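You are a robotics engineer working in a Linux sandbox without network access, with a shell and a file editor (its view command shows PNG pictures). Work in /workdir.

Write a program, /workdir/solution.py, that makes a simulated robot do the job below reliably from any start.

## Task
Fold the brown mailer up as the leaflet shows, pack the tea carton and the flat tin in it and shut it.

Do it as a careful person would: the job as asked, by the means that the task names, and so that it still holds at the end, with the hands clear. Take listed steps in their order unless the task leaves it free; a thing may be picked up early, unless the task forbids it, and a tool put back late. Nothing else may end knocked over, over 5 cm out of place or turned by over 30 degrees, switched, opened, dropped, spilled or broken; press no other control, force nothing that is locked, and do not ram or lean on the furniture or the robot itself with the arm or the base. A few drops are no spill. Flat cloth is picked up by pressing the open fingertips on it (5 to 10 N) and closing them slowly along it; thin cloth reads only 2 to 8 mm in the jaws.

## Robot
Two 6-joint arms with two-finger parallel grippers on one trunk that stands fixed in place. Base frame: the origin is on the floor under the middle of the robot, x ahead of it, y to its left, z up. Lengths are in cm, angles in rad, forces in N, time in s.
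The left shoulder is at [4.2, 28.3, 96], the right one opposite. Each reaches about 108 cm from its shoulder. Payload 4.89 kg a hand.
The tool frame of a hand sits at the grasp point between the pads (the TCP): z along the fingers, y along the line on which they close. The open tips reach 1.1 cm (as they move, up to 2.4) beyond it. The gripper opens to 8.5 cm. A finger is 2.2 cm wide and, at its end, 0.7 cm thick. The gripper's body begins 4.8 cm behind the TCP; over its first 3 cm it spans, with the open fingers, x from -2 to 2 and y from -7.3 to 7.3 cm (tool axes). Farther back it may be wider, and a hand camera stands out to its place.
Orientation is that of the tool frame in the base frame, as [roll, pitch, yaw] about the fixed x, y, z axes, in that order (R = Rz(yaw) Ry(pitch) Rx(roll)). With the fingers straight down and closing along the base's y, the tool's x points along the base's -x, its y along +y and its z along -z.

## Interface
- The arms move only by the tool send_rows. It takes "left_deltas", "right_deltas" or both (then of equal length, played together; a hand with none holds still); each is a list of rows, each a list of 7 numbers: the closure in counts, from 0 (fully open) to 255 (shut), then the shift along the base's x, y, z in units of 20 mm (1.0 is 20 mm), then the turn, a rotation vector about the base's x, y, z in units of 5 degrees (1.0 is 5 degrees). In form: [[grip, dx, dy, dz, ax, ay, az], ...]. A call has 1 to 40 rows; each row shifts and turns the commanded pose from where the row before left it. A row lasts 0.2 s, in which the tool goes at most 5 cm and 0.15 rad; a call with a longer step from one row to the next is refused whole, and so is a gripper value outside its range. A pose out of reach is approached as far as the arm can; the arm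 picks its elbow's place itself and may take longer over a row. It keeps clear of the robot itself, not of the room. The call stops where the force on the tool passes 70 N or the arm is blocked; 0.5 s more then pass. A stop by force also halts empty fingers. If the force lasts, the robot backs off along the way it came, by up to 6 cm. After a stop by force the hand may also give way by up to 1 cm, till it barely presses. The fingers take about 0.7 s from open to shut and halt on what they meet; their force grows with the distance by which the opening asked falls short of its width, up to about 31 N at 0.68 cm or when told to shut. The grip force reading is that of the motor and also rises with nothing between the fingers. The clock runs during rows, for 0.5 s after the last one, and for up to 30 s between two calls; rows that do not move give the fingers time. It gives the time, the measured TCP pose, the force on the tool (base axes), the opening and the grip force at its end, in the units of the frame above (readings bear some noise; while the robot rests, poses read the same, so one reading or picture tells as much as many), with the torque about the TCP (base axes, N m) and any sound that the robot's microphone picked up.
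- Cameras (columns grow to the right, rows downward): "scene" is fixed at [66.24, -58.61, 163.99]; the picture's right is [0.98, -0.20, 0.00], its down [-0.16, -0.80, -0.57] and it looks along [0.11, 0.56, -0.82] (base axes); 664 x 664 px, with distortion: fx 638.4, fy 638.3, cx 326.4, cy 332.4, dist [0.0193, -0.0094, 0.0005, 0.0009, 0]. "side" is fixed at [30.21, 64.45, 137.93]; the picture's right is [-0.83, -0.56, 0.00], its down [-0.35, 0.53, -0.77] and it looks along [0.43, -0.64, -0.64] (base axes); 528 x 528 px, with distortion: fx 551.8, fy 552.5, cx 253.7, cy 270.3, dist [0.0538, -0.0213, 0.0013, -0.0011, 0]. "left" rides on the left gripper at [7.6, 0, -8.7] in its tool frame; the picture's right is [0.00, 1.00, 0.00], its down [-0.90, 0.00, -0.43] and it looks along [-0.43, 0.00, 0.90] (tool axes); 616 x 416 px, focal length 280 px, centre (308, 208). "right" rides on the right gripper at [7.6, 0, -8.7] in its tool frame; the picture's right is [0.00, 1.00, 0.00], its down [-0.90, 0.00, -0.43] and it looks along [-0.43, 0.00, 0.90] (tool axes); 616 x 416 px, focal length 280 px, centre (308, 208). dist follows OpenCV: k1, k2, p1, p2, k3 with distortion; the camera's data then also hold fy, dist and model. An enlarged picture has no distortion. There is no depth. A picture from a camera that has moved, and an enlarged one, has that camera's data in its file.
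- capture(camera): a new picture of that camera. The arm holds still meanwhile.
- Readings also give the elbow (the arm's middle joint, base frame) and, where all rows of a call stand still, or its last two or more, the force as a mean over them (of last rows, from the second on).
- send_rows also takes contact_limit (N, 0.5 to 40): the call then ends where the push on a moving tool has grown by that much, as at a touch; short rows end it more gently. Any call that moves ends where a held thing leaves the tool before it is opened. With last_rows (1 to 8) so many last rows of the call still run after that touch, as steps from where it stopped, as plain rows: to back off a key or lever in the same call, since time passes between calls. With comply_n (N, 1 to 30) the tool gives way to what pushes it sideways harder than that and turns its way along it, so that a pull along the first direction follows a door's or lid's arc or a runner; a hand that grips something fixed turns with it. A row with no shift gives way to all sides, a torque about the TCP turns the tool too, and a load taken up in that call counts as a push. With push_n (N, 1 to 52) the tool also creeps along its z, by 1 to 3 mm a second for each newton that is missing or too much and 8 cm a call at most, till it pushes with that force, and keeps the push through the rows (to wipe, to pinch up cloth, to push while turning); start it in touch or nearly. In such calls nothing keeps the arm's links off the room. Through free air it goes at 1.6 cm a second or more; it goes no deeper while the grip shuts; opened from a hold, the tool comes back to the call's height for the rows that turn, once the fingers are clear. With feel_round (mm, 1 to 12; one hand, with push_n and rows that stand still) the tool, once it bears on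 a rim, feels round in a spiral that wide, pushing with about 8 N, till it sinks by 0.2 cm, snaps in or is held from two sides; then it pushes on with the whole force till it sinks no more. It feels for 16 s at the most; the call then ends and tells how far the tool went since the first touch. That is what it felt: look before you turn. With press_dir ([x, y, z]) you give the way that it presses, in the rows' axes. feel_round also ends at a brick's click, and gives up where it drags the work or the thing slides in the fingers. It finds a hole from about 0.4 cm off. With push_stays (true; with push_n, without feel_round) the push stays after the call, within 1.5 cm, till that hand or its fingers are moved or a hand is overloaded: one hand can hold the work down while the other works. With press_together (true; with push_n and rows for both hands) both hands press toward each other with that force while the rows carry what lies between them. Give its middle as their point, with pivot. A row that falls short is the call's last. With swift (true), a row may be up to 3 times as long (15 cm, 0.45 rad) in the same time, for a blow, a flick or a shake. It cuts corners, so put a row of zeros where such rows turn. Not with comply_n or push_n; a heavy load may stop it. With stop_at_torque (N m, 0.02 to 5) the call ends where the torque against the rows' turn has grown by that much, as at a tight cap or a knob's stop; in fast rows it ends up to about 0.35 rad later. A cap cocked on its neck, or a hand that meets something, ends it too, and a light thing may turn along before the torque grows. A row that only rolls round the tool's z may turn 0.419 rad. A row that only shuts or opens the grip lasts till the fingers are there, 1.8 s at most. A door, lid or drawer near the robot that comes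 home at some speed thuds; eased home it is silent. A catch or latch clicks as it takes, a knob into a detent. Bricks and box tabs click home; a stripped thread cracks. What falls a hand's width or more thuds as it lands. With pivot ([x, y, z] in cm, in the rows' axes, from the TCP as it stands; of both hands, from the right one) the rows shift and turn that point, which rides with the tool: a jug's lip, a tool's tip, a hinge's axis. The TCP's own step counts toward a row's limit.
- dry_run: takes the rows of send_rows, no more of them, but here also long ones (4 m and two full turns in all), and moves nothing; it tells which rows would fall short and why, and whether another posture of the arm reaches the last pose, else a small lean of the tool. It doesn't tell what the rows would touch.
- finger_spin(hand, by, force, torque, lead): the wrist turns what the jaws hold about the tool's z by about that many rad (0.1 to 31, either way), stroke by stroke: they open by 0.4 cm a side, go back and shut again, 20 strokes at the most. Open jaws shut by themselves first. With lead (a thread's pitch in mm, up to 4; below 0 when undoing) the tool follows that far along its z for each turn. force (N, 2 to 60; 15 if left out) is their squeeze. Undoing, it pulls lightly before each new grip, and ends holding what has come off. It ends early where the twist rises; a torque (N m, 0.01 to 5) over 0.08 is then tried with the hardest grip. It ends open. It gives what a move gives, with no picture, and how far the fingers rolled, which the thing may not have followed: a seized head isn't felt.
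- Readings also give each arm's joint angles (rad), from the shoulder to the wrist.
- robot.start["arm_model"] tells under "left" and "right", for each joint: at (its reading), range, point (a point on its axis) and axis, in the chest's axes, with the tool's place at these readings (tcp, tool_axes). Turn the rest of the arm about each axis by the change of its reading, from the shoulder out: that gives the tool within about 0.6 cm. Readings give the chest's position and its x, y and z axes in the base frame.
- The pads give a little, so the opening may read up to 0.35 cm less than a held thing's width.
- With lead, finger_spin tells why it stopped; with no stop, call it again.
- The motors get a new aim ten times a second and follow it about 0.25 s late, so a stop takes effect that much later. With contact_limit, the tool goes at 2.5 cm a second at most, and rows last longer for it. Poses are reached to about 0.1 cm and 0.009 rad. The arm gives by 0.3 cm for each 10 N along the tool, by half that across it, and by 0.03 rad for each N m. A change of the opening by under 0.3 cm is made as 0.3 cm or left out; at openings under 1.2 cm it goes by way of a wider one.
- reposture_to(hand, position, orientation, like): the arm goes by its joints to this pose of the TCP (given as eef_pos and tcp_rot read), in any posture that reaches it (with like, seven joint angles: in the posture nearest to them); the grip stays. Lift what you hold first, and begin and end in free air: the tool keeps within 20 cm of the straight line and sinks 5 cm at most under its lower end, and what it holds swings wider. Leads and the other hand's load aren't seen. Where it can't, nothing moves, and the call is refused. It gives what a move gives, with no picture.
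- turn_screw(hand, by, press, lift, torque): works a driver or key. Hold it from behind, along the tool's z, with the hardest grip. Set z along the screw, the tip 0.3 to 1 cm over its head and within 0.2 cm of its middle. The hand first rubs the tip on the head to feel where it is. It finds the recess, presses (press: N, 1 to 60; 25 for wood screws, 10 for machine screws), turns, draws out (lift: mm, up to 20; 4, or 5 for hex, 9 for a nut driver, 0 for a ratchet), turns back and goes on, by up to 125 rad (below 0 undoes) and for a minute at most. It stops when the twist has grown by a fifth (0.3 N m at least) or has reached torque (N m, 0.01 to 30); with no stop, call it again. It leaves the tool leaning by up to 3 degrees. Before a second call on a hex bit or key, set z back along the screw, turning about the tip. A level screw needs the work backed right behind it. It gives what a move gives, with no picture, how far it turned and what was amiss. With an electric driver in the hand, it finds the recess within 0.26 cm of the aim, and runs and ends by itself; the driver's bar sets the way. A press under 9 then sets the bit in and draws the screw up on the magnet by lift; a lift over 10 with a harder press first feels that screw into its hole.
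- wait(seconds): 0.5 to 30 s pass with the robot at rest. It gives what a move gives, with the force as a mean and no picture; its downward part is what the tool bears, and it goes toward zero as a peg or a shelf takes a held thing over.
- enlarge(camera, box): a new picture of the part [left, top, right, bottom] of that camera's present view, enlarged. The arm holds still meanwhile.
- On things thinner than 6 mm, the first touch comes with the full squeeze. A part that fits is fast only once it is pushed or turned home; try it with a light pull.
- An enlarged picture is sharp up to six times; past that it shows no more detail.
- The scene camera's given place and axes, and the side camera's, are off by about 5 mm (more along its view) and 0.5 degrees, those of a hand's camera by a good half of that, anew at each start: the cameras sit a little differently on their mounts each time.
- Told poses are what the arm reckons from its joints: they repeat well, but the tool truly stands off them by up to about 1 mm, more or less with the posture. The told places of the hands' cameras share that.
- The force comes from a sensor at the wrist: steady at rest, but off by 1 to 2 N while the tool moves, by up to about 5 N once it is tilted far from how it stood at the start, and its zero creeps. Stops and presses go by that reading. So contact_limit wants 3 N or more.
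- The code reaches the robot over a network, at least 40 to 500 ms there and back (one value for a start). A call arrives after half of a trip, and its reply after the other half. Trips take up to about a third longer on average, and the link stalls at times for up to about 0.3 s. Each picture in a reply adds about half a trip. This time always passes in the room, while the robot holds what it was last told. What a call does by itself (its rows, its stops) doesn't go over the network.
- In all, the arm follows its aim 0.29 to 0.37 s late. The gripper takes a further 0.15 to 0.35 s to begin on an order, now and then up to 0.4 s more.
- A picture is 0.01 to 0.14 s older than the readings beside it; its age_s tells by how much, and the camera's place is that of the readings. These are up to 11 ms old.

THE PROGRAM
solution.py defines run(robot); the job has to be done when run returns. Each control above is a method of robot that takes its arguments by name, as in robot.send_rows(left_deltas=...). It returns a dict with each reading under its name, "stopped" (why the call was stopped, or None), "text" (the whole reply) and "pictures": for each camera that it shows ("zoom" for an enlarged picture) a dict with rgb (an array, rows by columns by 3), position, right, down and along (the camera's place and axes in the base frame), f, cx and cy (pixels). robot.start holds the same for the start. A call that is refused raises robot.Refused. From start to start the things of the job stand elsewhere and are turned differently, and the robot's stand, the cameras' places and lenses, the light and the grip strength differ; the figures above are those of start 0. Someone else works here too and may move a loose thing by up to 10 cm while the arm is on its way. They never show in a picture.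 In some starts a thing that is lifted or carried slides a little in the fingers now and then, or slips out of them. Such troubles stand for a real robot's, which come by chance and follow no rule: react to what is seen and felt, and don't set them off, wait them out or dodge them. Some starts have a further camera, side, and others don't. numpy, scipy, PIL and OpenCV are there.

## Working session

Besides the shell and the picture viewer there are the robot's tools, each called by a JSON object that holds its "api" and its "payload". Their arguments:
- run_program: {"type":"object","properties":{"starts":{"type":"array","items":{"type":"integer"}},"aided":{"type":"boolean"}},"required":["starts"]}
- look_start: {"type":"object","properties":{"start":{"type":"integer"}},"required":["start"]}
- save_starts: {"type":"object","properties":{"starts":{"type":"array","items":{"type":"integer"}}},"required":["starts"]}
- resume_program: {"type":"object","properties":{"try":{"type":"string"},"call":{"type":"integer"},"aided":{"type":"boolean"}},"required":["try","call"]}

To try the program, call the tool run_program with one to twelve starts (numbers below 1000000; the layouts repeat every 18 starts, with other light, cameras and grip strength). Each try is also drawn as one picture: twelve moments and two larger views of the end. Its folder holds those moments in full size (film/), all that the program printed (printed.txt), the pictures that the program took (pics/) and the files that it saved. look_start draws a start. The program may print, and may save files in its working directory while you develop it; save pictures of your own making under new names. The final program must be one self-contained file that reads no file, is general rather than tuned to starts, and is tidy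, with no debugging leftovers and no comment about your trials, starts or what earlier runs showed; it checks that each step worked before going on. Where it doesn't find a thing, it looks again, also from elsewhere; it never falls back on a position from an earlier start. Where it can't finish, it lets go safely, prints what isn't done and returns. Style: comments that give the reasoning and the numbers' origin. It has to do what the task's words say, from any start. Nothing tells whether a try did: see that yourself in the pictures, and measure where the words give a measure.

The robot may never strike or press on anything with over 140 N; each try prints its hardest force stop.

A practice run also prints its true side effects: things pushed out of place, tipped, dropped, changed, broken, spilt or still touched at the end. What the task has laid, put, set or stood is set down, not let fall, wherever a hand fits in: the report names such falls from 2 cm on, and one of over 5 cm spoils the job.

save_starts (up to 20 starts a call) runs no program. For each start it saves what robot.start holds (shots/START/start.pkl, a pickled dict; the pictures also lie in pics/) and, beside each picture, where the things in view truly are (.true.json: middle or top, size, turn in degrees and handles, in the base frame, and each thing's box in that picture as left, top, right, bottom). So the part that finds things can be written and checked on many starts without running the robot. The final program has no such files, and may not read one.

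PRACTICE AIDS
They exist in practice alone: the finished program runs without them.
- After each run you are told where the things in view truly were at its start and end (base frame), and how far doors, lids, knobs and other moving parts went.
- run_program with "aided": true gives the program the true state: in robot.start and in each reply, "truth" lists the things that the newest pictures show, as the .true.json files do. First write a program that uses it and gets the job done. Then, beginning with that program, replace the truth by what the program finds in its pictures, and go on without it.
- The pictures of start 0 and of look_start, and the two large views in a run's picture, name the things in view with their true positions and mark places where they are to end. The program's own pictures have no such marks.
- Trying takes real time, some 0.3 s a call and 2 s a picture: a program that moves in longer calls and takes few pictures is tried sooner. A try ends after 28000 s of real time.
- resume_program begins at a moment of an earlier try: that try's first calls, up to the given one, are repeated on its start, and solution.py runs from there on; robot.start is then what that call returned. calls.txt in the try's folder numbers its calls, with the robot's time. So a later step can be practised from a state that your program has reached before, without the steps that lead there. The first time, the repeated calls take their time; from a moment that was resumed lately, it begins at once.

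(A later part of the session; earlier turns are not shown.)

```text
truly, at the start (base frame, cm): brown mailer middle [38.3, -9.5, 74.1], turned -130.0 degrees; tea carton middle [42.1, 27.8, 75.0], turned 133.0 degrees; brown mailer inside top [38.6, -9.8, 74.3], turned -130.0 degrees; flat tin middle [36.6, -34.6, 74.9], turned -169.0 degrees; brown mailer tuck flap middle [57.8, -25.9, 74.1], turned to -0.0 degrees (shut 90.0, open 0.0); brown mailer right lid wing middle [44.9, -28.5, 74.1], turned to 0.0 degrees (shut 90.0, open 0.0); brown mailer lid middle [51.5, -20.6, 74.1], turned to -0.0 degrees (shut 90.0, open 0.0); brown mailer right back ear middle [37.7, -23.6, 74.1], turned to 0.0 degrees (shut 90.0, open 0.0); brown mailer left inner wall middle [50.6, 5.2, 74.1], turned to 0.0 degrees (shut 90.0, open 0.0); mailer leaflet middle [79.3, -3.9, 87.3], turned -93.0 degrees; brown mailer back wall middle [45.0, -15.1, 74.1], turned to -0.0 degrees (shut 90.0, open 0.0); brown mailer left lid wing middle [58.1, -12.7, 74.1], turned to 0.0 degrees (shut 90.0, open 0.0); brown mailer left wall top middle [48.4, 2.5, 74.1], turned to 0.0 degrees (shut 90.0, open 0.0); brown mailer left back ear middle [52.0, -6.5, 74.1], turned to 0.0 degrees (shut 90.0, open 0.0); brown mailer left outer wall middle [46.2, -0.1, 74.1], turned to -0.0 degrees (shut 90.0, open 0.0); brown mailer right outer wall middle [30.4, -18.9, 74.1], turned to -0.0 degrees (shut 90.0, open 0.0)
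truly, at the end (base frame, cm): brown mailer middle [47.8, -3.8, 74.1], turned -90.0 degrees; tea carton middle [48.0, -2.9, 75.3], turned 92.0 degrees; brown mailer inside top [48.2, -3.8, 74.3], turned -90.0 degrees; flat tin middle [48.2, -3.5, 77.2], turned -179.0 degrees; brown mailer right wall top middle [47.8, -12.6, 80.4], turned to 91.3 degrees (shut 90.0, open 0.0); brown mailer right outer wall middle [47.8, -12.9, 77.3], turned to 89.6 degrees (shut 90.0, open 0.0); brown mailer right back ear middle [50.9, -12.5, 77.1], turned to 89.5 degrees (shut 90.0, open 0.0); brown mailer right lid wing middle [48.0, -11.7, 77.9], turned to 92.2 degrees (shut 90.0, open 0.0); brown mailer right inner wall middle [47.8, -12.2, 77.3], turned to 88.1 degrees (shut 90.0, open 0.0); brown mailer right front ear middle [44.7, -12.6, 77.2], turned to 89.5 degrees (shut 90.0, open 0.0); brown mailer left wall top middle [47.7, 5.0, 80.4], turned to 90.7 degrees (shut 90.0, open 0.0); brown mailer lid middle [47.8, -3.8, 80.2], turned to 91.5 degrees (shut 90.0, open 0.0); green t-shirt middle [61.7, 55.3, 77.7], its own corners (two of the hem, then the upper outer ends) [[60.7, 46.9, 74.2], [58.9, 56.0, 74.2], [71.8, 56.9, 74.1], [54.2, 49.5, 74.1]], the middle of its top edge [68.6, 64.1, 74.7], 17% lying open; brown mailer left outer wall middle [47.7, 5.3, 77.3], turned to 89.6 degrees (shut 90.0, open 0.0); brown mailer left back ear middle [50.8, 5.0, 77.1], turned to 89.5 degrees (shut 90.0, open 0.0); brown mailer left inner wall middle [47.7, 4.6, 77.3], turned to 88.6 degrees (shut 90.0, open 0.0)
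truly, parts that move: brown mailer tuck flap turns from 90 (shut) to 0 (open) degrees: -0 at the start, -0 to 108.1 on the way, 88.1 at the end; brown mailer right lid wing turns from 90 (shut) to 0 (open) degrees: 0 at the start, 0 to 160.2 on the way, 92.2 at the end; brown mailer lid turns from 90 (shut) to 0 (open) degrees: -0 at the start, -4.1 to 91.5 on the way, 91.5 at the end; brown mailer right back ear turns from 90 (shut) to 0 (open) degrees: 0 at the start, -34 to 148.4 on the way, 89.5 at the end; brown mailer left inner wall turns from 90 (shut) to 0 (open) degrees: 0 at the start, 0 to 109.9 on the way, 88.6 at the end; brown mailer back wall turns from 90 (shut) to 0 (open) degrees: -0 at the start, -0 to 149.7 on the way, 91 at the end; brown mailer left lid wing turns from 90 (shut) to 0 (open) degrees: 0 at the start, 0 to 156.5 on the way, 89.8 at the end; brown mailer left wall top turns from 90 (shut) to 0 (open) degrees: 0 at the start, -0.5 to 98.7 on the way, 90.7 at the end
The mailer is folded, packed and shut.

start 18905: the program ran to its end; ended at 771 s after 344 calls; force stops 0; side effects: none; picture: runs/042_start18905/film.png
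truly, at the start (base frame, cm): brown mailer middle [37.6, -1.0, 74.1], turned -62.0 degrees; tea carton middle [37.8, 32.9, 75.0], turned 33.0 degrees; brown mailer inside top [38.0, -0.8, 74.3], turned -62.0 degrees; flat tin middle [42.1, -40.8, 74.9], turned 17.0 degrees; brown mailer tuck flap middle [60.0, 11.2, 74.1], turned to -0.0 degrees (shut 90.0, open 0.0); brown mailer left lid wing middle [47.9, 16.3, 74.1], turned to 0.0 degrees (shut 90.0, open 0.0); mailer leaflet middle [79.1, 1.3, 87.3], turned -84.0 degrees; brown mailer lid middle [52.8, 7.3, 74.1], turned to -0.0 degrees (shut 90.0, open 0.0); green t-shirt middle [61.7, 50.2, 77.7], its own corners (two of the hem, then the upper outer ends) [[60.7, 41.9, 74.2], [58.9, 50.9, 74.2], [71.8, 51.9, 74.1], [54.2, 44.5, 74.1]], the middle of its top edge [68.6, 59.0, 74.7], 17% lying open; brown mailer right lid wing middle [57.7, -1.7, 74.1], turned to 0.0 degrees (shut 90.0, open 0.0); brown mailer left back ear middle [39.8, 13.0, 74.1], turned to 0.0 degrees (shut 90.0, open 0.0); brown mailer back wall middle [45.3, 3.2, 74.1], turned to -0.0 degrees (shut 90.0, open 0.0); brown mailer right inner wall middle [46.8, -17.8, 74.1], turned to 0.0 degrees (shut 90.0, open 0.0); brown mailer right wall top middle [45.1, -14.8, 74.1], turned to 0.0 degrees (shut 90.0, open 0.0); brown mailer right back ear middle [50.5, -6.7, 74.1], turned to 0.0 degrees (shut 90.0, open 0.0); brown mailer right outer wall middle [43.5, -11.7, 74.1], turned to -0.0 degrees (shut 90.0, open 0.0)
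truly, at the end (base frame, cm): brown mailer middle [47.4, -0.2, 74.1], turned -88.0 degrees; tea carton middle [47.7, 0.3, 75.3], turned 93.0 degrees; brown mailer inside top [47.8, -0.2, 74.3], turned -88.0 degrees; flat tin middle [48.1, -0.1, 77.2], turned 2.0 degrees; brown mailer right wall top middle [47.7, -9.0, 80.4], turned to 90.8 degrees (shut 90.0, open 0.0); brown mailer left wall top middle [47.2, 8.6, 80.5], turned to 88.8 degrees (shut 90.0, open 0.0); green t-shirt middle [61.7, 50.2, 77.7], its own corners (two of the hem, then the upper outer ends) [[60.7, 41.9, 74.2], [58.9, 50.9, 74.2], [71.8, 51.9, 74.1], [54.2, 44.5, 74.1]], the middle of its top edge [68.6, 59.0, 74.7], 17% lying open; brown mailer right outer wall middle [47.7, -9.3, 77.3], turned to 89.6 degrees (shut 90.0, open 0.0); brown mailer right back ear middle [50.7, -8.9, 77.1], turned to 89.5 degrees (shut 90.0, open 0.0); brown mailer left outer wall middle [47.2, 8.9, 77.3], turned to 89.6 degrees (shut 90.0, open 0.0); brown mailer left back ear middle [50.2, 8.6, 77.1], turned to 89.5 degrees (shut 90.0, open 0.0); brown mailer right inner wall middle [47.7, -8.6, 77.3], turned to 88.6 degrees (shut 90.0, open 0.0); brown mailer right lid wing middle [47.8, -8.1, 77.9], turned to 92.5 degrees (shut 90.0, open 0.0); brown mailer right front ear middle [44.5, -9.1, 77.2], turned to 89.5 degrees (shut 90.0, open 0.0); brown mailer left inner wall middle [47.2, 8.2, 77.4], turned to 90.5 degrees (shut 90.0, open 0.0); brown mailer left lid wing middle [47.3, 7.7, 77.9], turned to 91.1 degrees (shut 90.0, open 0.0)
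truly, parts that move: brown mailer tuck flap turns from 90 (shut) to 0 (open) degrees: -0 at the start, -0 to 112.4 on the way, 88.3 at the end; brown mailer left lid wing turns from 90 (shut) to 0 (open) degrees: 0 at the start, 0 to 158.1 on the way, 91.1 at the end; brown mailer lid turns from 90 (shut) to 0 (open) degrees: -0 at the start, -4.8 to 91.3 on the way, 91.3 at the end; brown mailer right lid wing turns from 90 (shut) to 0 (open) degrees: 0 at the start, 0 to 162.5 on the way, 92.5 at the end; brown mailer left back ear turns from 90 (shut) to 0 (open) degrees: 0 at the start, -32.8 to 148.8 on the way, 89.5 at the end; brown mailer back wall turns from 90 (shut) to 0 (open) degrees: -0 at the start, -0 to 149.4 on the way, 91.1 at the end; brown mailer right inner wall turns from 90 (shut) to 0 (open) degrees: 0 at the start, 0 to 108.9 on the way, 88.6 at the end; brown mailer right wall top turns from 90 (shut) to 0 (open) degrees: 0 at the start, -0.5 to 99.1 on the way, 90.8 at the end
lay_tea: the jaws are empty
The mailer is folded, packed and shut.

start 19809: the program ran to its end; ended at 134 s after 49 calls; force stops 1, the hardest at 70 N; side effects: none; picture: runs/042_start19809/film.png
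truly, at the start (base frame, cm): brown mailer middle [34.8, -1.6, 74.1], turned -58.0 degrees; tea carton middle [34.4, 35.1, 75.0], turned -79.0 degrees; brown mailer inside top [35.1, -1.4, 74.3], turned -58.0 degrees; flat tin middle [37.5, -28.0, 74.9], turned 96.0 degrees; brown mailer tuck flap middle [56.4, 11.7, 74.1], turned to -0.0 degrees (shut 90.0, open 0.0); mailer leaflet middle [74.2, 9.0, 87.3], turned -87.0 degrees; brown mailer right inner wall middle [44.8, -17.9, 74.1], turned to 0.0 degrees (shut 90.0, open 0.0); brown mailer left lid wing middle [44.0, 16.2, 74.1], turned to 0.0 degrees (shut 90.0, open 0.0); brown mailer right wall top middle [43.0, -15.0, 74.1], turned to 0.0 degrees (shut 90.0, open 0.0); brown mailer right back ear middle [47.9, -6.7, 74.1], turned to 0.0 degrees (shut 90.0, open 0.0); brown mailer right lid wing middle [54.9, -1.3, 74.1], turned to 0.0 degrees (shut 90.0, open 0.0); brown mailer lid middle [49.4, 7.4, 74.1], turned to -0.0 degrees (shut 90.0, open 0.0); brown mailer right outer wall middle [41.2, -12.1, 74.1], turned to -0.0 degrees (shut 90.0, open 0.0); brown mailer left back ear middle [36.2, 12.4, 74.1], turned to 0.0 degrees (shut 90.0, open 0.0); brown mailer back wall middle [42.2, 3.0, 74.1], turned to -0.0 degrees (shut 90.0, open 0.0); brown mailer right front ear middle [33.4, -15.7, 74.1], turned to -0.0 degrees (shut 90.0, open 0.0)
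truly, at the end (base frame, cm): brown mailer middle [35.8, -1.0, 77.5], turned -58.0 degrees; tea carton middle [34.4, 35.1, 75.0], turned -79.0 degrees; brown mailer inside top [36.2, -0.8, 77.4], turned -58.0 degrees; flat tin middle [37.5, -28.0, 74.9], turned 96.0 degrees; brown mailer right inner wall middle [46.0, -17.3, 77.7], turned to -0.0 degrees (shut 90.0, open 0.0); brown mailer right front ear middle [35.9, -14.2, 82.7], turned to -0.0 degrees (shut 90.0, open 0.0); brown mailer right wall top middle [44.2, -14.4, 77.6], turned to -0.0 degrees (shut 90.0, open 0.0); brown mailer left lid wing middle [44.1, 16.2, 74.2], turned to 0.1 degrees (shut 90.0, open 0.0); brown mailer right outer wall middle [42.3, -11.4, 77.6], turned to 1.0 degrees (shut 90.0, open 0.0); brown mailer tuck flap middle [56.5, 11.8, 74.2], turned to -0.0 degrees (shut 90.0, open 0.0); brown mailer left back ear middle [36.2, 12.4, 74.2], turned to 1.0 degrees (shut 90.0, open 0.0); brown mailer lid middle [49.5, 7.5, 74.2], turned to 0.5 degrees (shut 90.0, open 0.0); brown mailer left inner wall middle [25.8, 15.3, 77.6], turned to -0.0 degrees (shut 90.0, open 0.0); brown mailer right back ear middle [48.1, -6.6, 74.2], turned to 0.8 degrees (shut 90.0, open 0.0); brown mailer left wall top middle [27.6, 12.4, 77.6], turned to -0.0 degrees (shut 90.0, open 0.0); brown mailer left outer wall middle [29.4, 9.4, 77.6], turned to 1.0 degrees (shut 90.0, open 0.0)
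truly, parts that move: brown mailer tuck flap turns from 90 (shut) to 0 (open) degrees: -0 at the start, -0 to -0 on the way, -0 at the end; brown mailer right inner wall turns from 90 (shut) to 0 (open) degrees: 0 at the start, 0 to 0 on the way, -0 at the end; brown mailer left lid wing turns from 90 (shut) to 0 (open) degrees: 0 at the start, 0 to 0.1 on the way, 0.1 at the end; brown mailer right wall top turns from 90 (shut) to 0 (open) degrees: 0 at the start, 0 to 0 on the way, -0 at the end; brown mailer right back ear turns from 90 (shut) to 0 (open) degrees: 0 at the start, 0 to 0.8 on the way, 0.8 at the end; brown mailer right lid wing turns from 90 (shut) to 0 (open) degrees: 0 at the start, 0 to 0.7 on the way, 0.7 at the end; brown mailer lid turns from 90 (shut) to 0 (open) degrees: -0 at the start, -0 to 0.7 on the way, 0.5 at the end; brown mailer right outer wall turns from 90 (shut) to 0 (open) degrees: -0 at the start, -0 to 2.8 on the way, 1 at the end
crease_walls: stopped in row 18 (left hand): the force on the tool passed its limit at 70 N (the readings are from after the stop); the commanded pose is now the measured one
Giving up: the mailer is not to be seen as it should be. Not done: raise the front and back walls, turn the ears in, roll and lock the side walls, pack the tea carton, pack the flat tin, shut the lid

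start 20713: the program ran to its end; ended at 724 s after 315 calls; force stops 0; side effects: none; picture: runs/042_start20713/film.png
truly, at the start (base frame, cm): brown mailer middle [37.8, -13.1, 74.1], turned -113.0 degrees; tea carton middle [37.0, 27.4, 75.0], turned -23.0 degrees; brown mailer inside top [38.1, -13.2, 74.3], turned -113.0 degrees; flat tin middle [43.2, -38.3, 74.9], turned 48.0 degrees; mailer leaflet middle [80.3, -4.9, 87.3], turned -94.0 degrees; brown mailer left lid wing middle [57.7, -10.3, 74.1], turned to 0.0 degrees (shut 90.0, open 0.0); brown mailer left inner wall middle [45.2, 4.6, 74.1], turned to 0.0 degrees (shut 90.0, open 0.0); brown mailer left back ear middle [50.0, -6.1, 74.1], turned to 0.0 degrees (shut 90.0, open 0.0); brown mailer left wall top middle [43.9, 1.4, 74.1], turned to 0.0 degrees (shut 90.0, open 0.0); brown mailer left outer wall middle [42.5, -1.8, 74.1], turned to -0.0 degrees (shut 90.0, open 0.0); brown mailer right lid wing middle [49.7, -29.3, 74.1], turned to 0.0 degrees (shut 90.0, open 0.0); brown mailer lid middle [53.7, -19.8, 74.1], turned to -0.0 degrees (shut 90.0, open 0.0); brown mailer back wall middle [45.8, -16.5, 74.1], turned to -0.0 degrees (shut 90.0, open 0.0); brown mailer tuck flap middle [61.2, -23.0, 74.1], turned to -0.0 degrees (shut 90.0, open 0.0); brown mailer left front ear middle [34.2, 0.6, 74.1], turned to -0.0 degrees (shut 90.0, open 0.0); brown mailer right back ear middle [41.3, -26.7, 74.1], turned to 0.0 degrees (shut 90.0, open 0.0)
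truly, at the end (base frame, cm): brown mailer middle [47.1, -5.5, 74.1], turned -89.0 degrees; brown mailer inside top [47.5, -5.5, 74.3], turned -89.0 degrees; flat tin middle [47.5, -5.5, 77.2], turned 1.0 degrees; brown mailer right wall top middle [47.2, -14.3, 80.4], turned to 93.0 degrees (shut 90.0, open 0.0); brown mailer right outer wall middle [47.2, -14.6, 77.3], turned to 89.6 degrees (shut 90.0, open 0.0); brown mailer right back ear middle [50.2, -14.3, 77.1], turned to 89.5 degrees (shut 90.0, open 0.0); brown mailer right lid wing middle [47.3, -13.5, 77.9], turned to 89.0 degrees (shut 90.0, open 0.0); brown mailer right inner wall middle [47.2, -13.9, 77.3], turned to 86.3 degrees (shut 90.0, open 0.0); brown mailer right front ear middle [44.1, -14.3, 77.2], turned to 89.5 degrees (shut 90.0, open 0.0); green t-shirt middle [61.7, 50.3, 77.7], its own corners (two of the hem, then the upper outer ends) [[60.7, 41.9, 74.2], [58.9, 51.0, 74.2], [71.8, 51.9, 74.1], [54.2, 44.5, 74.1]], the middle of its top edge [68.6, 59.1, 74.7], 17% lying open; brown mailer lid middle [47.1, -5.5, 80.2], turned to 91.3 degrees (shut 90.0, open 0.0); brown mailer back wall middle [52.6, -5.5, 77.3], turned to 91.2 degrees (shut 90.0, open 0.0); brown mailer left wall top middle [47.0, 3.2, 80.5], turned to 88.4 degrees (shut 90.0, open 0.0); brown mailer tuck flap middle [41.8, -5.6, 77.2], turned to 88.3 degrees (shut 90.0, open 0.0); brown mailer front wall middle [41.5, -5.6, 77.3], turned to 89.2 degrees (shut 90.0, open 0.0); brown mailer left outer wall middle [47.0, 3.6, 77.3], turned to 89.6 degrees (shut 90.0, open 0.0)
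truly, parts that move: brown mailer left lid wing turns from 90 (shut) to 0 (open) degrees: 0 at the start, 0 to 157 on the way, 89.1 at the end; brown mailer left inner wall turns from 90 (shut) to 0 (open) degrees: 0 at the start, 0 to 109.4 on the way, 90.9 at the end; brown mailer left back ear turns from 90 (shut) to 0 (open) degrees: 0 at the start, -39 to 150.3 on the way, 89.5 at the end; brown mailer left wall top turns from 90 (shut) to 0 (open) degrees: 0 at the start, -0.5 to 99.4 on the way, 88.4 at the end; brown mailer left outer wall turns from 90 (shut) to 0 (open) degrees: -0 at the start, -0.1 to 90.4 on the way, 89.6 at the end; brown mailer right lid wing turns from 90 (shut) to 0 (open) degrees: 0 at the start, 0 to 157.4 on the way, 89 at the end; brown mailer lid turns from 90 (shut) to 0 (open) degrees: -0 at the start, -4.3 to 91.3 on the way, 91.3 at the end; brown mailer back wall turns from 90 (shut) to 0 (open) degrees: -0 at the start, -0 to 150.9 on the way, 91.2 at the end
The mailer is folded, packed and shut.
```

```bash
cd /workdir && cat runs/042_start19809/calls.txt | tr '\n' ';'; echo; ls runs/042_start19809/pics runs/042_start19809/film | tr '\n' ' '; sed -n '/def drag/,/def crease_walls/p' src/p4_job.py
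```

```text
1 3.3 s send_rows;2 3.7 s capture;3 4.3 s capture;4 11.6 s send_rows;5 15.8 s send_rows;6 17.8 s send_rows;7 20.4 s send_rows;8 20.8 s capture;9 21.4 s capture;10 25.6 s send_rows;11 26.0 s capture;12 26.6 s capture;13 33.1 s send_rows;14 33.5 s capture;15 36.9 s send_rows;16 37.3 s capture;17 40.4 s send_rows;18 45.0 s send_rows;19 47.0 s send_rows;20 49.1 s send_rows;21 49.5 s capture;22 52.4 s send_rows;23 52.8 s capture;24 56.1 s send_rows;25 58.4 s send_rows;26 60.3 s send_rows;27 61.9 s send_rows;28 64.6 s send_rows;29 68.1 s send_rows;30 70.9 s wait;31 73.6 s send_rows;32 75.6 s send_rows;33 80.7 s send_rows;34 83.9 s send_rows;35 86.3 s send_rows;36 88.2 s send_rows;37 90.7 s send_rows;38 93.3 s send_rows;39 93.6 s capture;40 95.7 s send_rows;41 96.0 s capture;42 103.9 s send_rows;43 104.3 s capture;44 114.1 s send_rows;45 114.5 s capture;46 127.2 s send_rows;47 129.6 s send_rows;48 132.3 s send_rows;49 133.9 s send_rows;
runs/042_start19809/film: 00_0s.png 01_18s.png 02_26s.png 03_40s.png 04_52s.png 05_58s.png 06_71s.png 07_81s.png 08_93s.png 09_114s.png 10_127s.png 11_134s.png  runs/042_start19809/pics: 000_left.json 000_left.png 000_right.json 000_right.png 000_scene.json 000_scene.png 000_side.json 000_side.png 002_left.json 002_left.png 003_right.json 003_right.png 010_left.json 010_left.png 011_right.json 011_right.png 014_left.json 014_left.png 015_right.json 015_right.png 018_left.json 018_left.png 020_right.json 020_right.png 027_right.json 027_right.png 030_right.json 030_right.png 052_right.json 052_right.png 054_right.json 054_right.png 057_right.json 057_right.png 060_right.json 060_right.png     def drag(self, distance):
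        """Draws the blank away from the robot with the hand that pins it."""
        way, last, way_out = self.holds[self.holder]
        last, *way_out = (pose.moved(U * distance) for pose in (last, *way_out))
        self.holds[self.holder] = way, last, way_out
        self.arms.follow({self.holder: [last]}, speed=0.5)
        self.state['x'] += distance
        self.mark('dragged')

    def way_to_workplace(self):
        """Places (x, y, yaw) on the way to one that is square to the robot and clear of the goods."""
        grid = np.array([(i, j) for i in (-0.5, 0, 0.5) for j in (-0.5, 0, 0.5)])
        spots = np.vstack([grid * good.size[:2] @ rot(Z, yaw)[:2, :2].T + (x, y)
                           for good, (x, y, _, yaw) in self.eyes.goods.items()])

        def gap(place):                           # to the strip of floor and side walls that lies flat
            d = np.abs((spots - place[:2]) @ rot(Z, place[2])[:2, :2]) - (5.6, 22.3)
            return np.min(np.linalg.norm(np.maximum(d, 0), axis=1) + np.minimum(d.max(1), 0))

        start = np.array([self.state[k] for k in PLACE])
        c, s = cos(start[2]), abs(sin(start[2]))
        # There is table about as far forward as the blank lay, and the leaflet stands behind.
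        front = start[0] - max(11.8 * c + 11.3 * s, 5 * c + 22 * s)
        places = [np.array([x, y, 0]) for x in np.arange(start[0] + 8.5, front + 9.5, -1) for y in range(-10, 11)]
        # The arms work best at x = 52; below 42 the elbows near their limit at the front ears.
        end = max(places, key=lambda q: ramp(gap(q), [-5, 2, 5], [-15, 0, 2]) - 0.1 * abs(q[1])
                  - ramp(q[0], [20, 42, 52, 90], [15, 1.2, 0, 4.5]))
        t = np.linspace(0, 1, 13)[1:, None]
        ways = [start + (end - start) * t ** np.array(e)
                for e in ((1, 1, 1), (1, 0.5, 2), (0.5, 0.5, 2), (2, 0.5, 2), (2, 0.5, 1), (2, 1, 0.5))]
        return max(ways, key=lambda way: min(2, *map(gap, way)))

    def crease_walls(self):
```

View /workdir/runs/042_start19809/film.png

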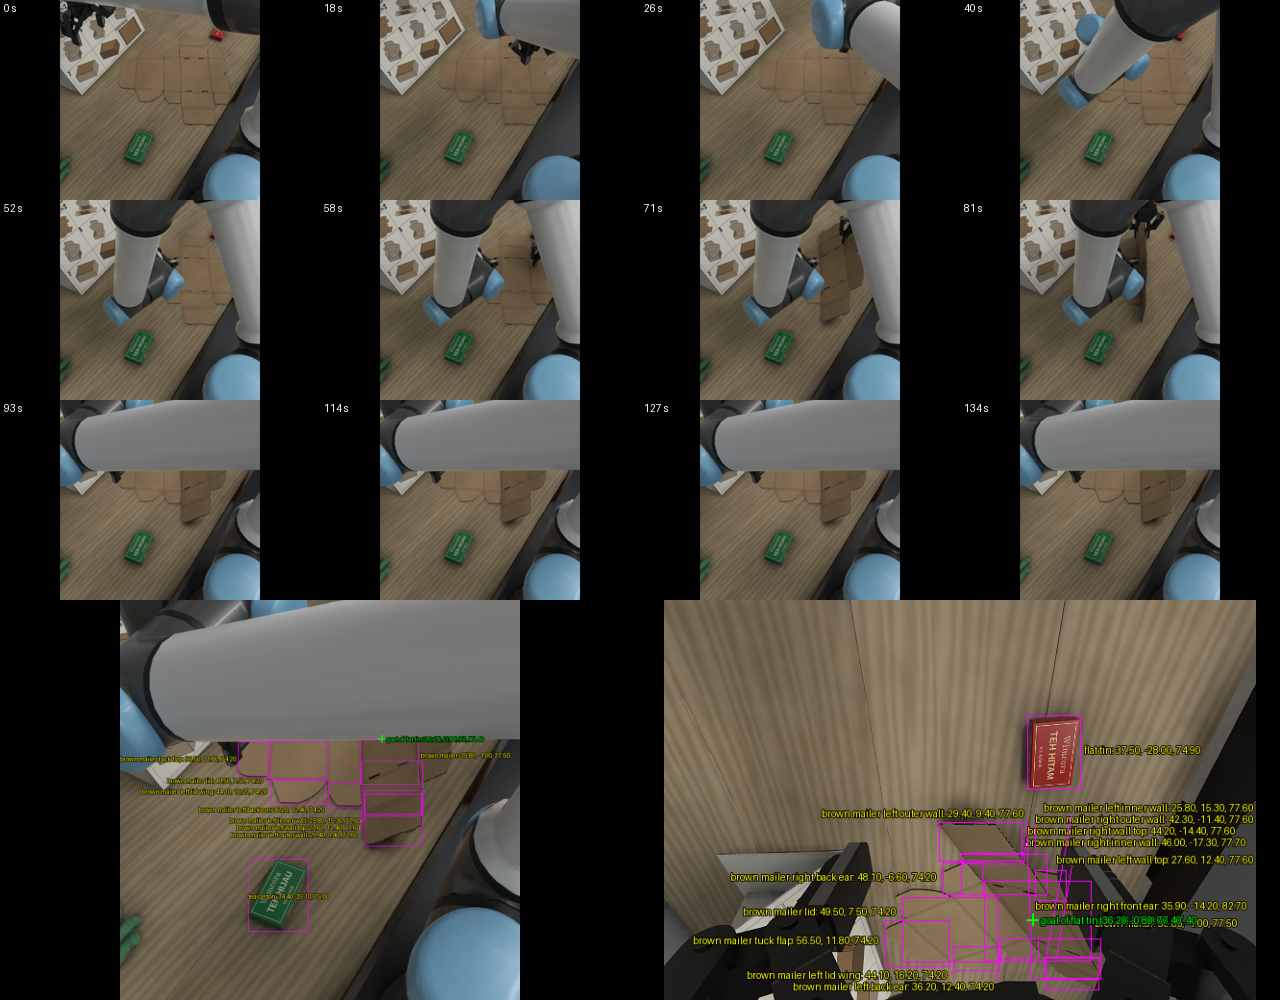

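View /workdir/runs/042_start19809/film/07_81s.png

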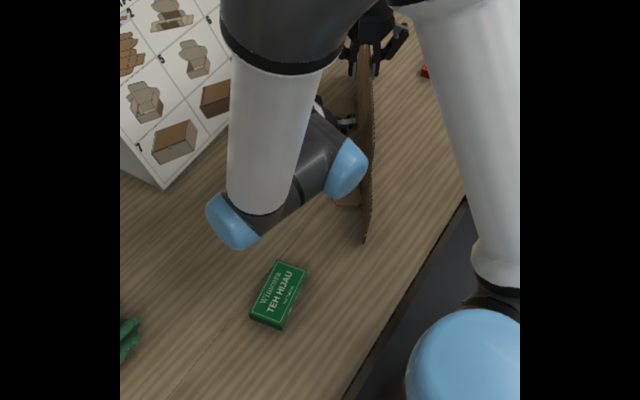

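```bash
cd /workdir && for r in runs/0[23]*; do [ -f $r/log.txt ] && grep -E -m1 " pinch:" $r/log.txt | sed -e "s|^|${r#runs/} |" | cut -c1-150; done | tail -40; ls dev; cat dev/go2.py | head -60
```

```text
020_start31 52 pinch: tip(5.1 2.9 14.9) w0.29 F(-0.2 -0.3 -2.7) H27 box(5.4 0.0 0.0 87.0) BW=87 FW=2
020_start32 62 pinch: tip(5.2 2.9 15.1) w0.28 F(-1.1 -0.2 0.7) H20 box(5.5 0.1 0.2 87.0) BW=87 FW=3
020_start8 54 pinch: tip(5.2 2.9 15.0) w0.29 F(-1.2 0.1 0.0) H22 box(5.4 -0.1 0.2 87.0) BW=87 FW=3
023_start11 72 r pinch: tip(5.3 3.0 15.0) w0.28 F(-1.0 -2.2 -0.9) H22 box(5.6 -0.1 -0.4 87.0) BW=87 FW=3
024_start36 73 l pinch: tip(5.2 2.2 15.2) w0.32 F(-0.8 0.4 0.6) H23 box(5.5 0.2 0.3 87.0) BW=87 FW=3
024_start38 72 l pinch: tip(5.2 3.0 15.0) w0.28 F(-0.2 0.4 0.9) H32 box(5.4 -0.0 -0.1 88.0) BW=88 FW=2
024_start48 72 r pinch: tip(5.2 3.0 15.0) w0.27 F(-1.6 -2.3 0.3) H30 box(5.5 -0.1 0.2 87.0) BW=88 FW=2
024_start49 80 l pinch: tip(5.3 2.9 15.0) w0.28 F(-1.2 0.3 0.8) H28 box(5.6 -0.0 0.1 88.0) BW=88 FW=2
024_start52 79 l pinch: tip(5.1 3.1 14.9) w0.28 F(-0.1 3.9 -3.8) H32 box(5.4 -0.1 -0.1 87.0) BW=87 FW=3
025_start54 71 l pinch: tip(5.2 2.2 15.2) w0.29 F(-0.5 0.1 0.4) H23 box(5.4 0.1 -0.2 87.0) BW=87 FW=3
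025_start59 70 r pinch: tip(5.2 3.0 15.0) w0.28 F(-1.3 2.6 -0.3) H30 box(5.5 -0.0 -0.2 87.0) BW=87 FW=3
025_start61 77 l pinch: tip(5.3 3.0 15.1) w0.31 F(-0.9 0.6 1.1) H24 box(5.4 -0.0 0.3 88.0) BW=88 FW=2
025_start63 75 r pinch: tip(5.2 3.0 15.1) w0.28 F(-0.5 -0.2 2.6) H30 box(5.5 -0.0 -0.1 88.0) BW=88 FW=2
025_start67 72 l pinch: tip(5.1 3.1 14.8) w0.32 F(-1.3 2.6 0.3) H30 box(5.3 0.1 0.4 87.0) BW=87 FW=3
025_start70 71 l pinch: tip(5.3 3.0 15.1) w0.30 F(-1.2 -0.3 0.6) H28 box(5.6 -0.1 0.1 88.0) BW=88 FW=2
028_start73 78 l pinch: tip(5.2 2.9 15.1) w0.29 F(-0.9 -2.9 1.5) H22 box(5.4 0.0 0.3 87.0) BW=87 FW=3
028_start75 75 l pinch: tip(5.2 3.0 15.0) w0.28 F(-0.2 -0.7 -0.7) H29 box(5.4 -0.1 -0.1 87.0) BW=87 FW=2
028_start76 73 l pinch: tip(5.1 3.1 15.2) w0.29 F(-0.7 0.2 1.0) H21 box(5.4 0.2 0.1 87.0) BW=87 FW=3
028_start78 74 r pinch: tip(5.3 3.1 15.0) w0.28 F(-0.9 -1.0 0.9) H22 box(5.6 -0.1 0.2 87.0) BW=87 FW=3
028_start80 71 r pinch: tip(5.2 3.0 15.1) w0.29 F(-0.9 1.6 2.0) H23 box(5.5 0.0 -0.1 87.0) BW=87 FW=3
028_start81 70 r pinch: tip(5.1 2.9 15.1) w0.27 F(-0.9 -0.2 1.4) H27 box(5.4 -0.0 0.0 88.0) BW=88 FW=3
028_start82 90 r pinch: tip(5.0 2.9 15.1) w0.28 F(-1.4 0.5 1.2) H22 box(5.3 0.1 -0.2 87.0) BW=87 FW=3
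028_start88 79 l pinch: tip(5.1 3.0 15.1) w0.27 F(-0.7 -0.1 -0.2) H28 box(5.4 -0.1 0.2 87.0) BW=87 FW=3
029_start101 71 r pinch: tip(5.3 2.9 15.0) w0.28 F(-0.9 0.5 1.1) H20 box(5.5 0.1 -0.5 87.0) BW=87 FW=3
029_start102 83 r pinch: tip(5.3 3.1 15.1) w0.28 F(-0.8 -0.1 0.9) H27 box(5.5 0.0 0.1 88.0) BW=88 FW=2
029_start104 74 l pinch: tip(5.2 3.0 15.0) w0.27 F(-0.3 0.5 0.7) H24 box(5.4 0.1 0.4 87.0) BW=87 FW=3
029_start105 78 l pinch: tip(5.1 3.0 15.0) w0.00 F(0.5 0.2 0.4) H25 box(-0.0 -0.1 0.1 0.0) 
029_start107 72 l pinch: tip(5.2 2.9 14.8) w0.28 F(-0.8 1.7 0.5) H30 box(5.4 -0.0 0.2 88.0) BW=88 FW=2
029_start73 78 l pinch: tip(5.2 2.9 15.1) w0.29 F(-0.1 -0.2 0.3) H23 box(5.4 0.0 0.0 87.0) BW=87 FW=3
029_start88 80 l pinch: tip(5.2 3.1 14.9) w0.27 F(-1.3 -2.3 0.2) H30 box(5.5 -0.0 0.1 88.0) BW=88 FW=2
029_start92 82 l pinch: tip(5.0 3.3 14.9) w0.26 F(0.3 2.8 0.0) H33 box(5.3 -0.0 0.0 87.0) BW=87 FW=3
032_start119 76 r pinch: tip(5.2 3.0 15.1) w0.00 F(0.3 0.0 0.1) H21 box(0.1 -0.1 -0.2 0.0) 
032_start123 87 l pinch: tip(5.3 2.9 15.0) w0.00 F(1.1 -0.4 0.4) H26 box(0.1 -0.0 0.1 0.0) 
032_start96 73 r pinch: tip(5.3 2.9 15.1) w0.33 F(-0.9 -0.9 2.6) H23 box(5.5 0.1 0.3 88.0) BW=88 FW=2
033_start105 90 l pinch: tip(5.1 2.8 15.1) w0.28 F(-1.0 -2.5 1.2) H24 box(5.5 -0.1 0.5 87.0) BW=87 FW=4
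033_start119 89 r pinch: tip(5.1 2.9 15.0) w0.28 F(-0.8 0.2 1.1) H20 box(5.4 -0.1 -0.0 87.0) BW=87 FW=3
033_start123 100 l pinch: tip(5.3 2.7 15.1) w0.32 F(-0.0 -1.1 0.6) H25 box(5.6 -0.1 -0.2 87.0) BW=87 FW=3
033_start137 81 r pinch: tip(5.2 2.9 15.1) w0.28 F(-1.2 -1.0 1.0) H20 box(5.5 -0.0 0.1 87.0) BW=87 FW=3
033_start141 102 l pinch: tip(5.2 2.7 15.1) w0.28 F(-1.3 -1.0 0.3) H22 box(5.5 -0.0 0.2 87.0) BW=87 FW=3
038_start101 999 l pinch: tip(5.7 3.1 20.1) w0.28 F(0.3 1.2 -0.1) H1 box(-0.1 0.2 -0.2 0.0) L=-2 LIW=87 RW=101 RWT=88
arms.py
body.py
body2.py
build.sh
core.py
drop.py
ds.py
e1.py
e2.py
e3.py
e4.py
e5.py
e6.py
e7.py
e8.py
e9.py
extchk.py
extval.py
full.txt
g0.py
g1.py
g2.py
g3.py
g4.py
g5.py
g5b.py
g6.py
g7.py
g8.py
go.py
go2.py
isat.py
isat2.py
kin.py
lay.py
lg.sh
lib0.py
looks.py
m1.py
m2.py
m3.py
mkres.py
mkslip.py
moved.py
o1.py
out
packsheet.py
prof.py
pry.txt
r1.py
r3.py
reach.py
reach2.py
rec.py
rep.py
roll.txt
roll2.txt
sheet.py
sim.py
st.py
st1.py
st2.py
stand.py
t1.py
t2.py
t3.py
t4.py
t5.py
util.py
v1.py
v2.py
v3.py
v4.py
v5.py
v6.py
w1.py
"""python go2.py 'code' [from=state] [to=state] [n=11] [view=az,el,rad;...] key=value...   (replica, src/ parts)"""
import sys,os; from sim import *
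import sim
a=dict(x.split('=',1) for x in sys.argv[2:]); G={}
for f in ['p1_arms','p2_model','p4_job','shim_log','shim_truth']: exec(compile(open(f'../src/{f}.py').read(),f,'exec'),G)
views=[eval(v) for v in a.pop('view','-40,25,18').split(';')]; fr=a.pop('from',None); to=a.pop('to',None); out=a.pop('out','a'); cols=int(a.pop('cols',5)); con=a.pop('con',None); px=int(a.pop('px',330)); every=float(a.pop('every',0)); G['Dev'].noise=float(a.pop('noise',0)); G['Dev'].rng=np.random.default_rng(int(a.pop('seed',0)))
a.setdefault('card','.8'); s=Sim(**{k:eval(v) for k,v in a.items()}); ims=[]; extra=None
if fr: b,extra=pickle.load(open(f'out/{fr}.s2','rb')); s.load(b)
pr=lambda c:c and print('     ',str(c).replace("'",''))
def shot(tag):
    if con: pr({k:v for k,v in s.contacts(.3).items() if not k.startswith('world')})
    if not every: ims.extend(s.draw(*v,n=px,label=tag) for v in views)
last=[s.d.time]; free=[False]; hit=set()
def watch(s):
    if free[0]:
        for k in s.contacts(.05):
            w=j.worker
            if any(x.startswith(w) and '_' not in x for x in k.split('-')) and k not in hit: hit.add(k); print('   !! touch while looking',k)
    if every and s.d.time-last[0]>every: last[0]=s.d.time; ims.extend(s.draw(*v,n=px,label='%.1f'%s.d.time) for v in views)
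s.watch=watch; s.shot=shot; j=G['j']=G['Job'](s); G['sim']=s; j.eyes.set(); j.eyes.find_goods(0)
_look=G['Job'].look
def look(j,e=None):
    free[0]=True; hit.clear(); p=_look(j,e); free[0]=False; return p
G['Job'].look=look
P=G['Pose']
if extra: j.side=extra['side']; j.arms.aim={h:P(*p) for h,p in extra['aim'].items()}; j.holds={h:(G[w],P(*l),[P(*p) for p in o]) for h,(w,l,o) in extra['holds'].items()}; j.state['z']=extra['z']
def save(to): pickle.dump((s.save(),dict(side=j.side,aim={h:tuple(p) for h,p in j.arms.aim.items()},z=j.state['z'],holds={h:(w.__name__,tuple(l),[tuple(p) for p in o]) for h,(w,l,o) in j.holds.items()})),open(f'out/{to}.s2','wb'))
def setang(**k):
    for n,v in k.items():
        n=next(x for x in s.names if ''.join(w[0] for w in x.split()).upper()==n); i=s.names.index(n)
        s.d.qpos[s.qa[i]]=np.radians(v); s.lo[i]=v; s.hi[i]=max(14.5,v/(s.keep-.085)+14.5) if v>0 else 14.5
    s.crease(); s.run(30); G['Dev'].note(s.reply()); j.eyes.set()
G['setang']=setang; G['save']=save; t=time.time()
try: exec(sys.argv[1],G)
finally:
    if ims: sheet(ims,f'out/{out}.png',cols)
print('real %.0f s, sim %.0f s, max force %.0f'%(time.time()-t,s.d.time,s.maxf))
if to: save(to)
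```

```bash
cd /workdir; ls; ls runs | tail -20; wc -l solution.py src/*.py; cmp solution.py dev/out/final_v3.py && echo same
```

```text
dev
pics
runs
shots
solution.py
src
start0
041_start8504
041_start8605
041_start8706
041_start8807
041_start8908
041_start9009
041_start9110
041_start9211
042_start10816
042_start11703
042_start12606
042_start13507
042_start14410
042_start15314
042_start16217
042_start17116
042_start18002
042_start18905
042_start19809
042_start20713
  1517 solution.py
    36 src/exp1.py
     3 src/hack.py
   203 src/p1_arms.py
    74 src/p2_model.py
   352 src/p3_vision.py
   927 src/p4_job.py
     6 src/res.py
    54 src/shim_log.py
    29 src/shim_run.py
    27 src/shim_truth.py
  3228 total
same
```

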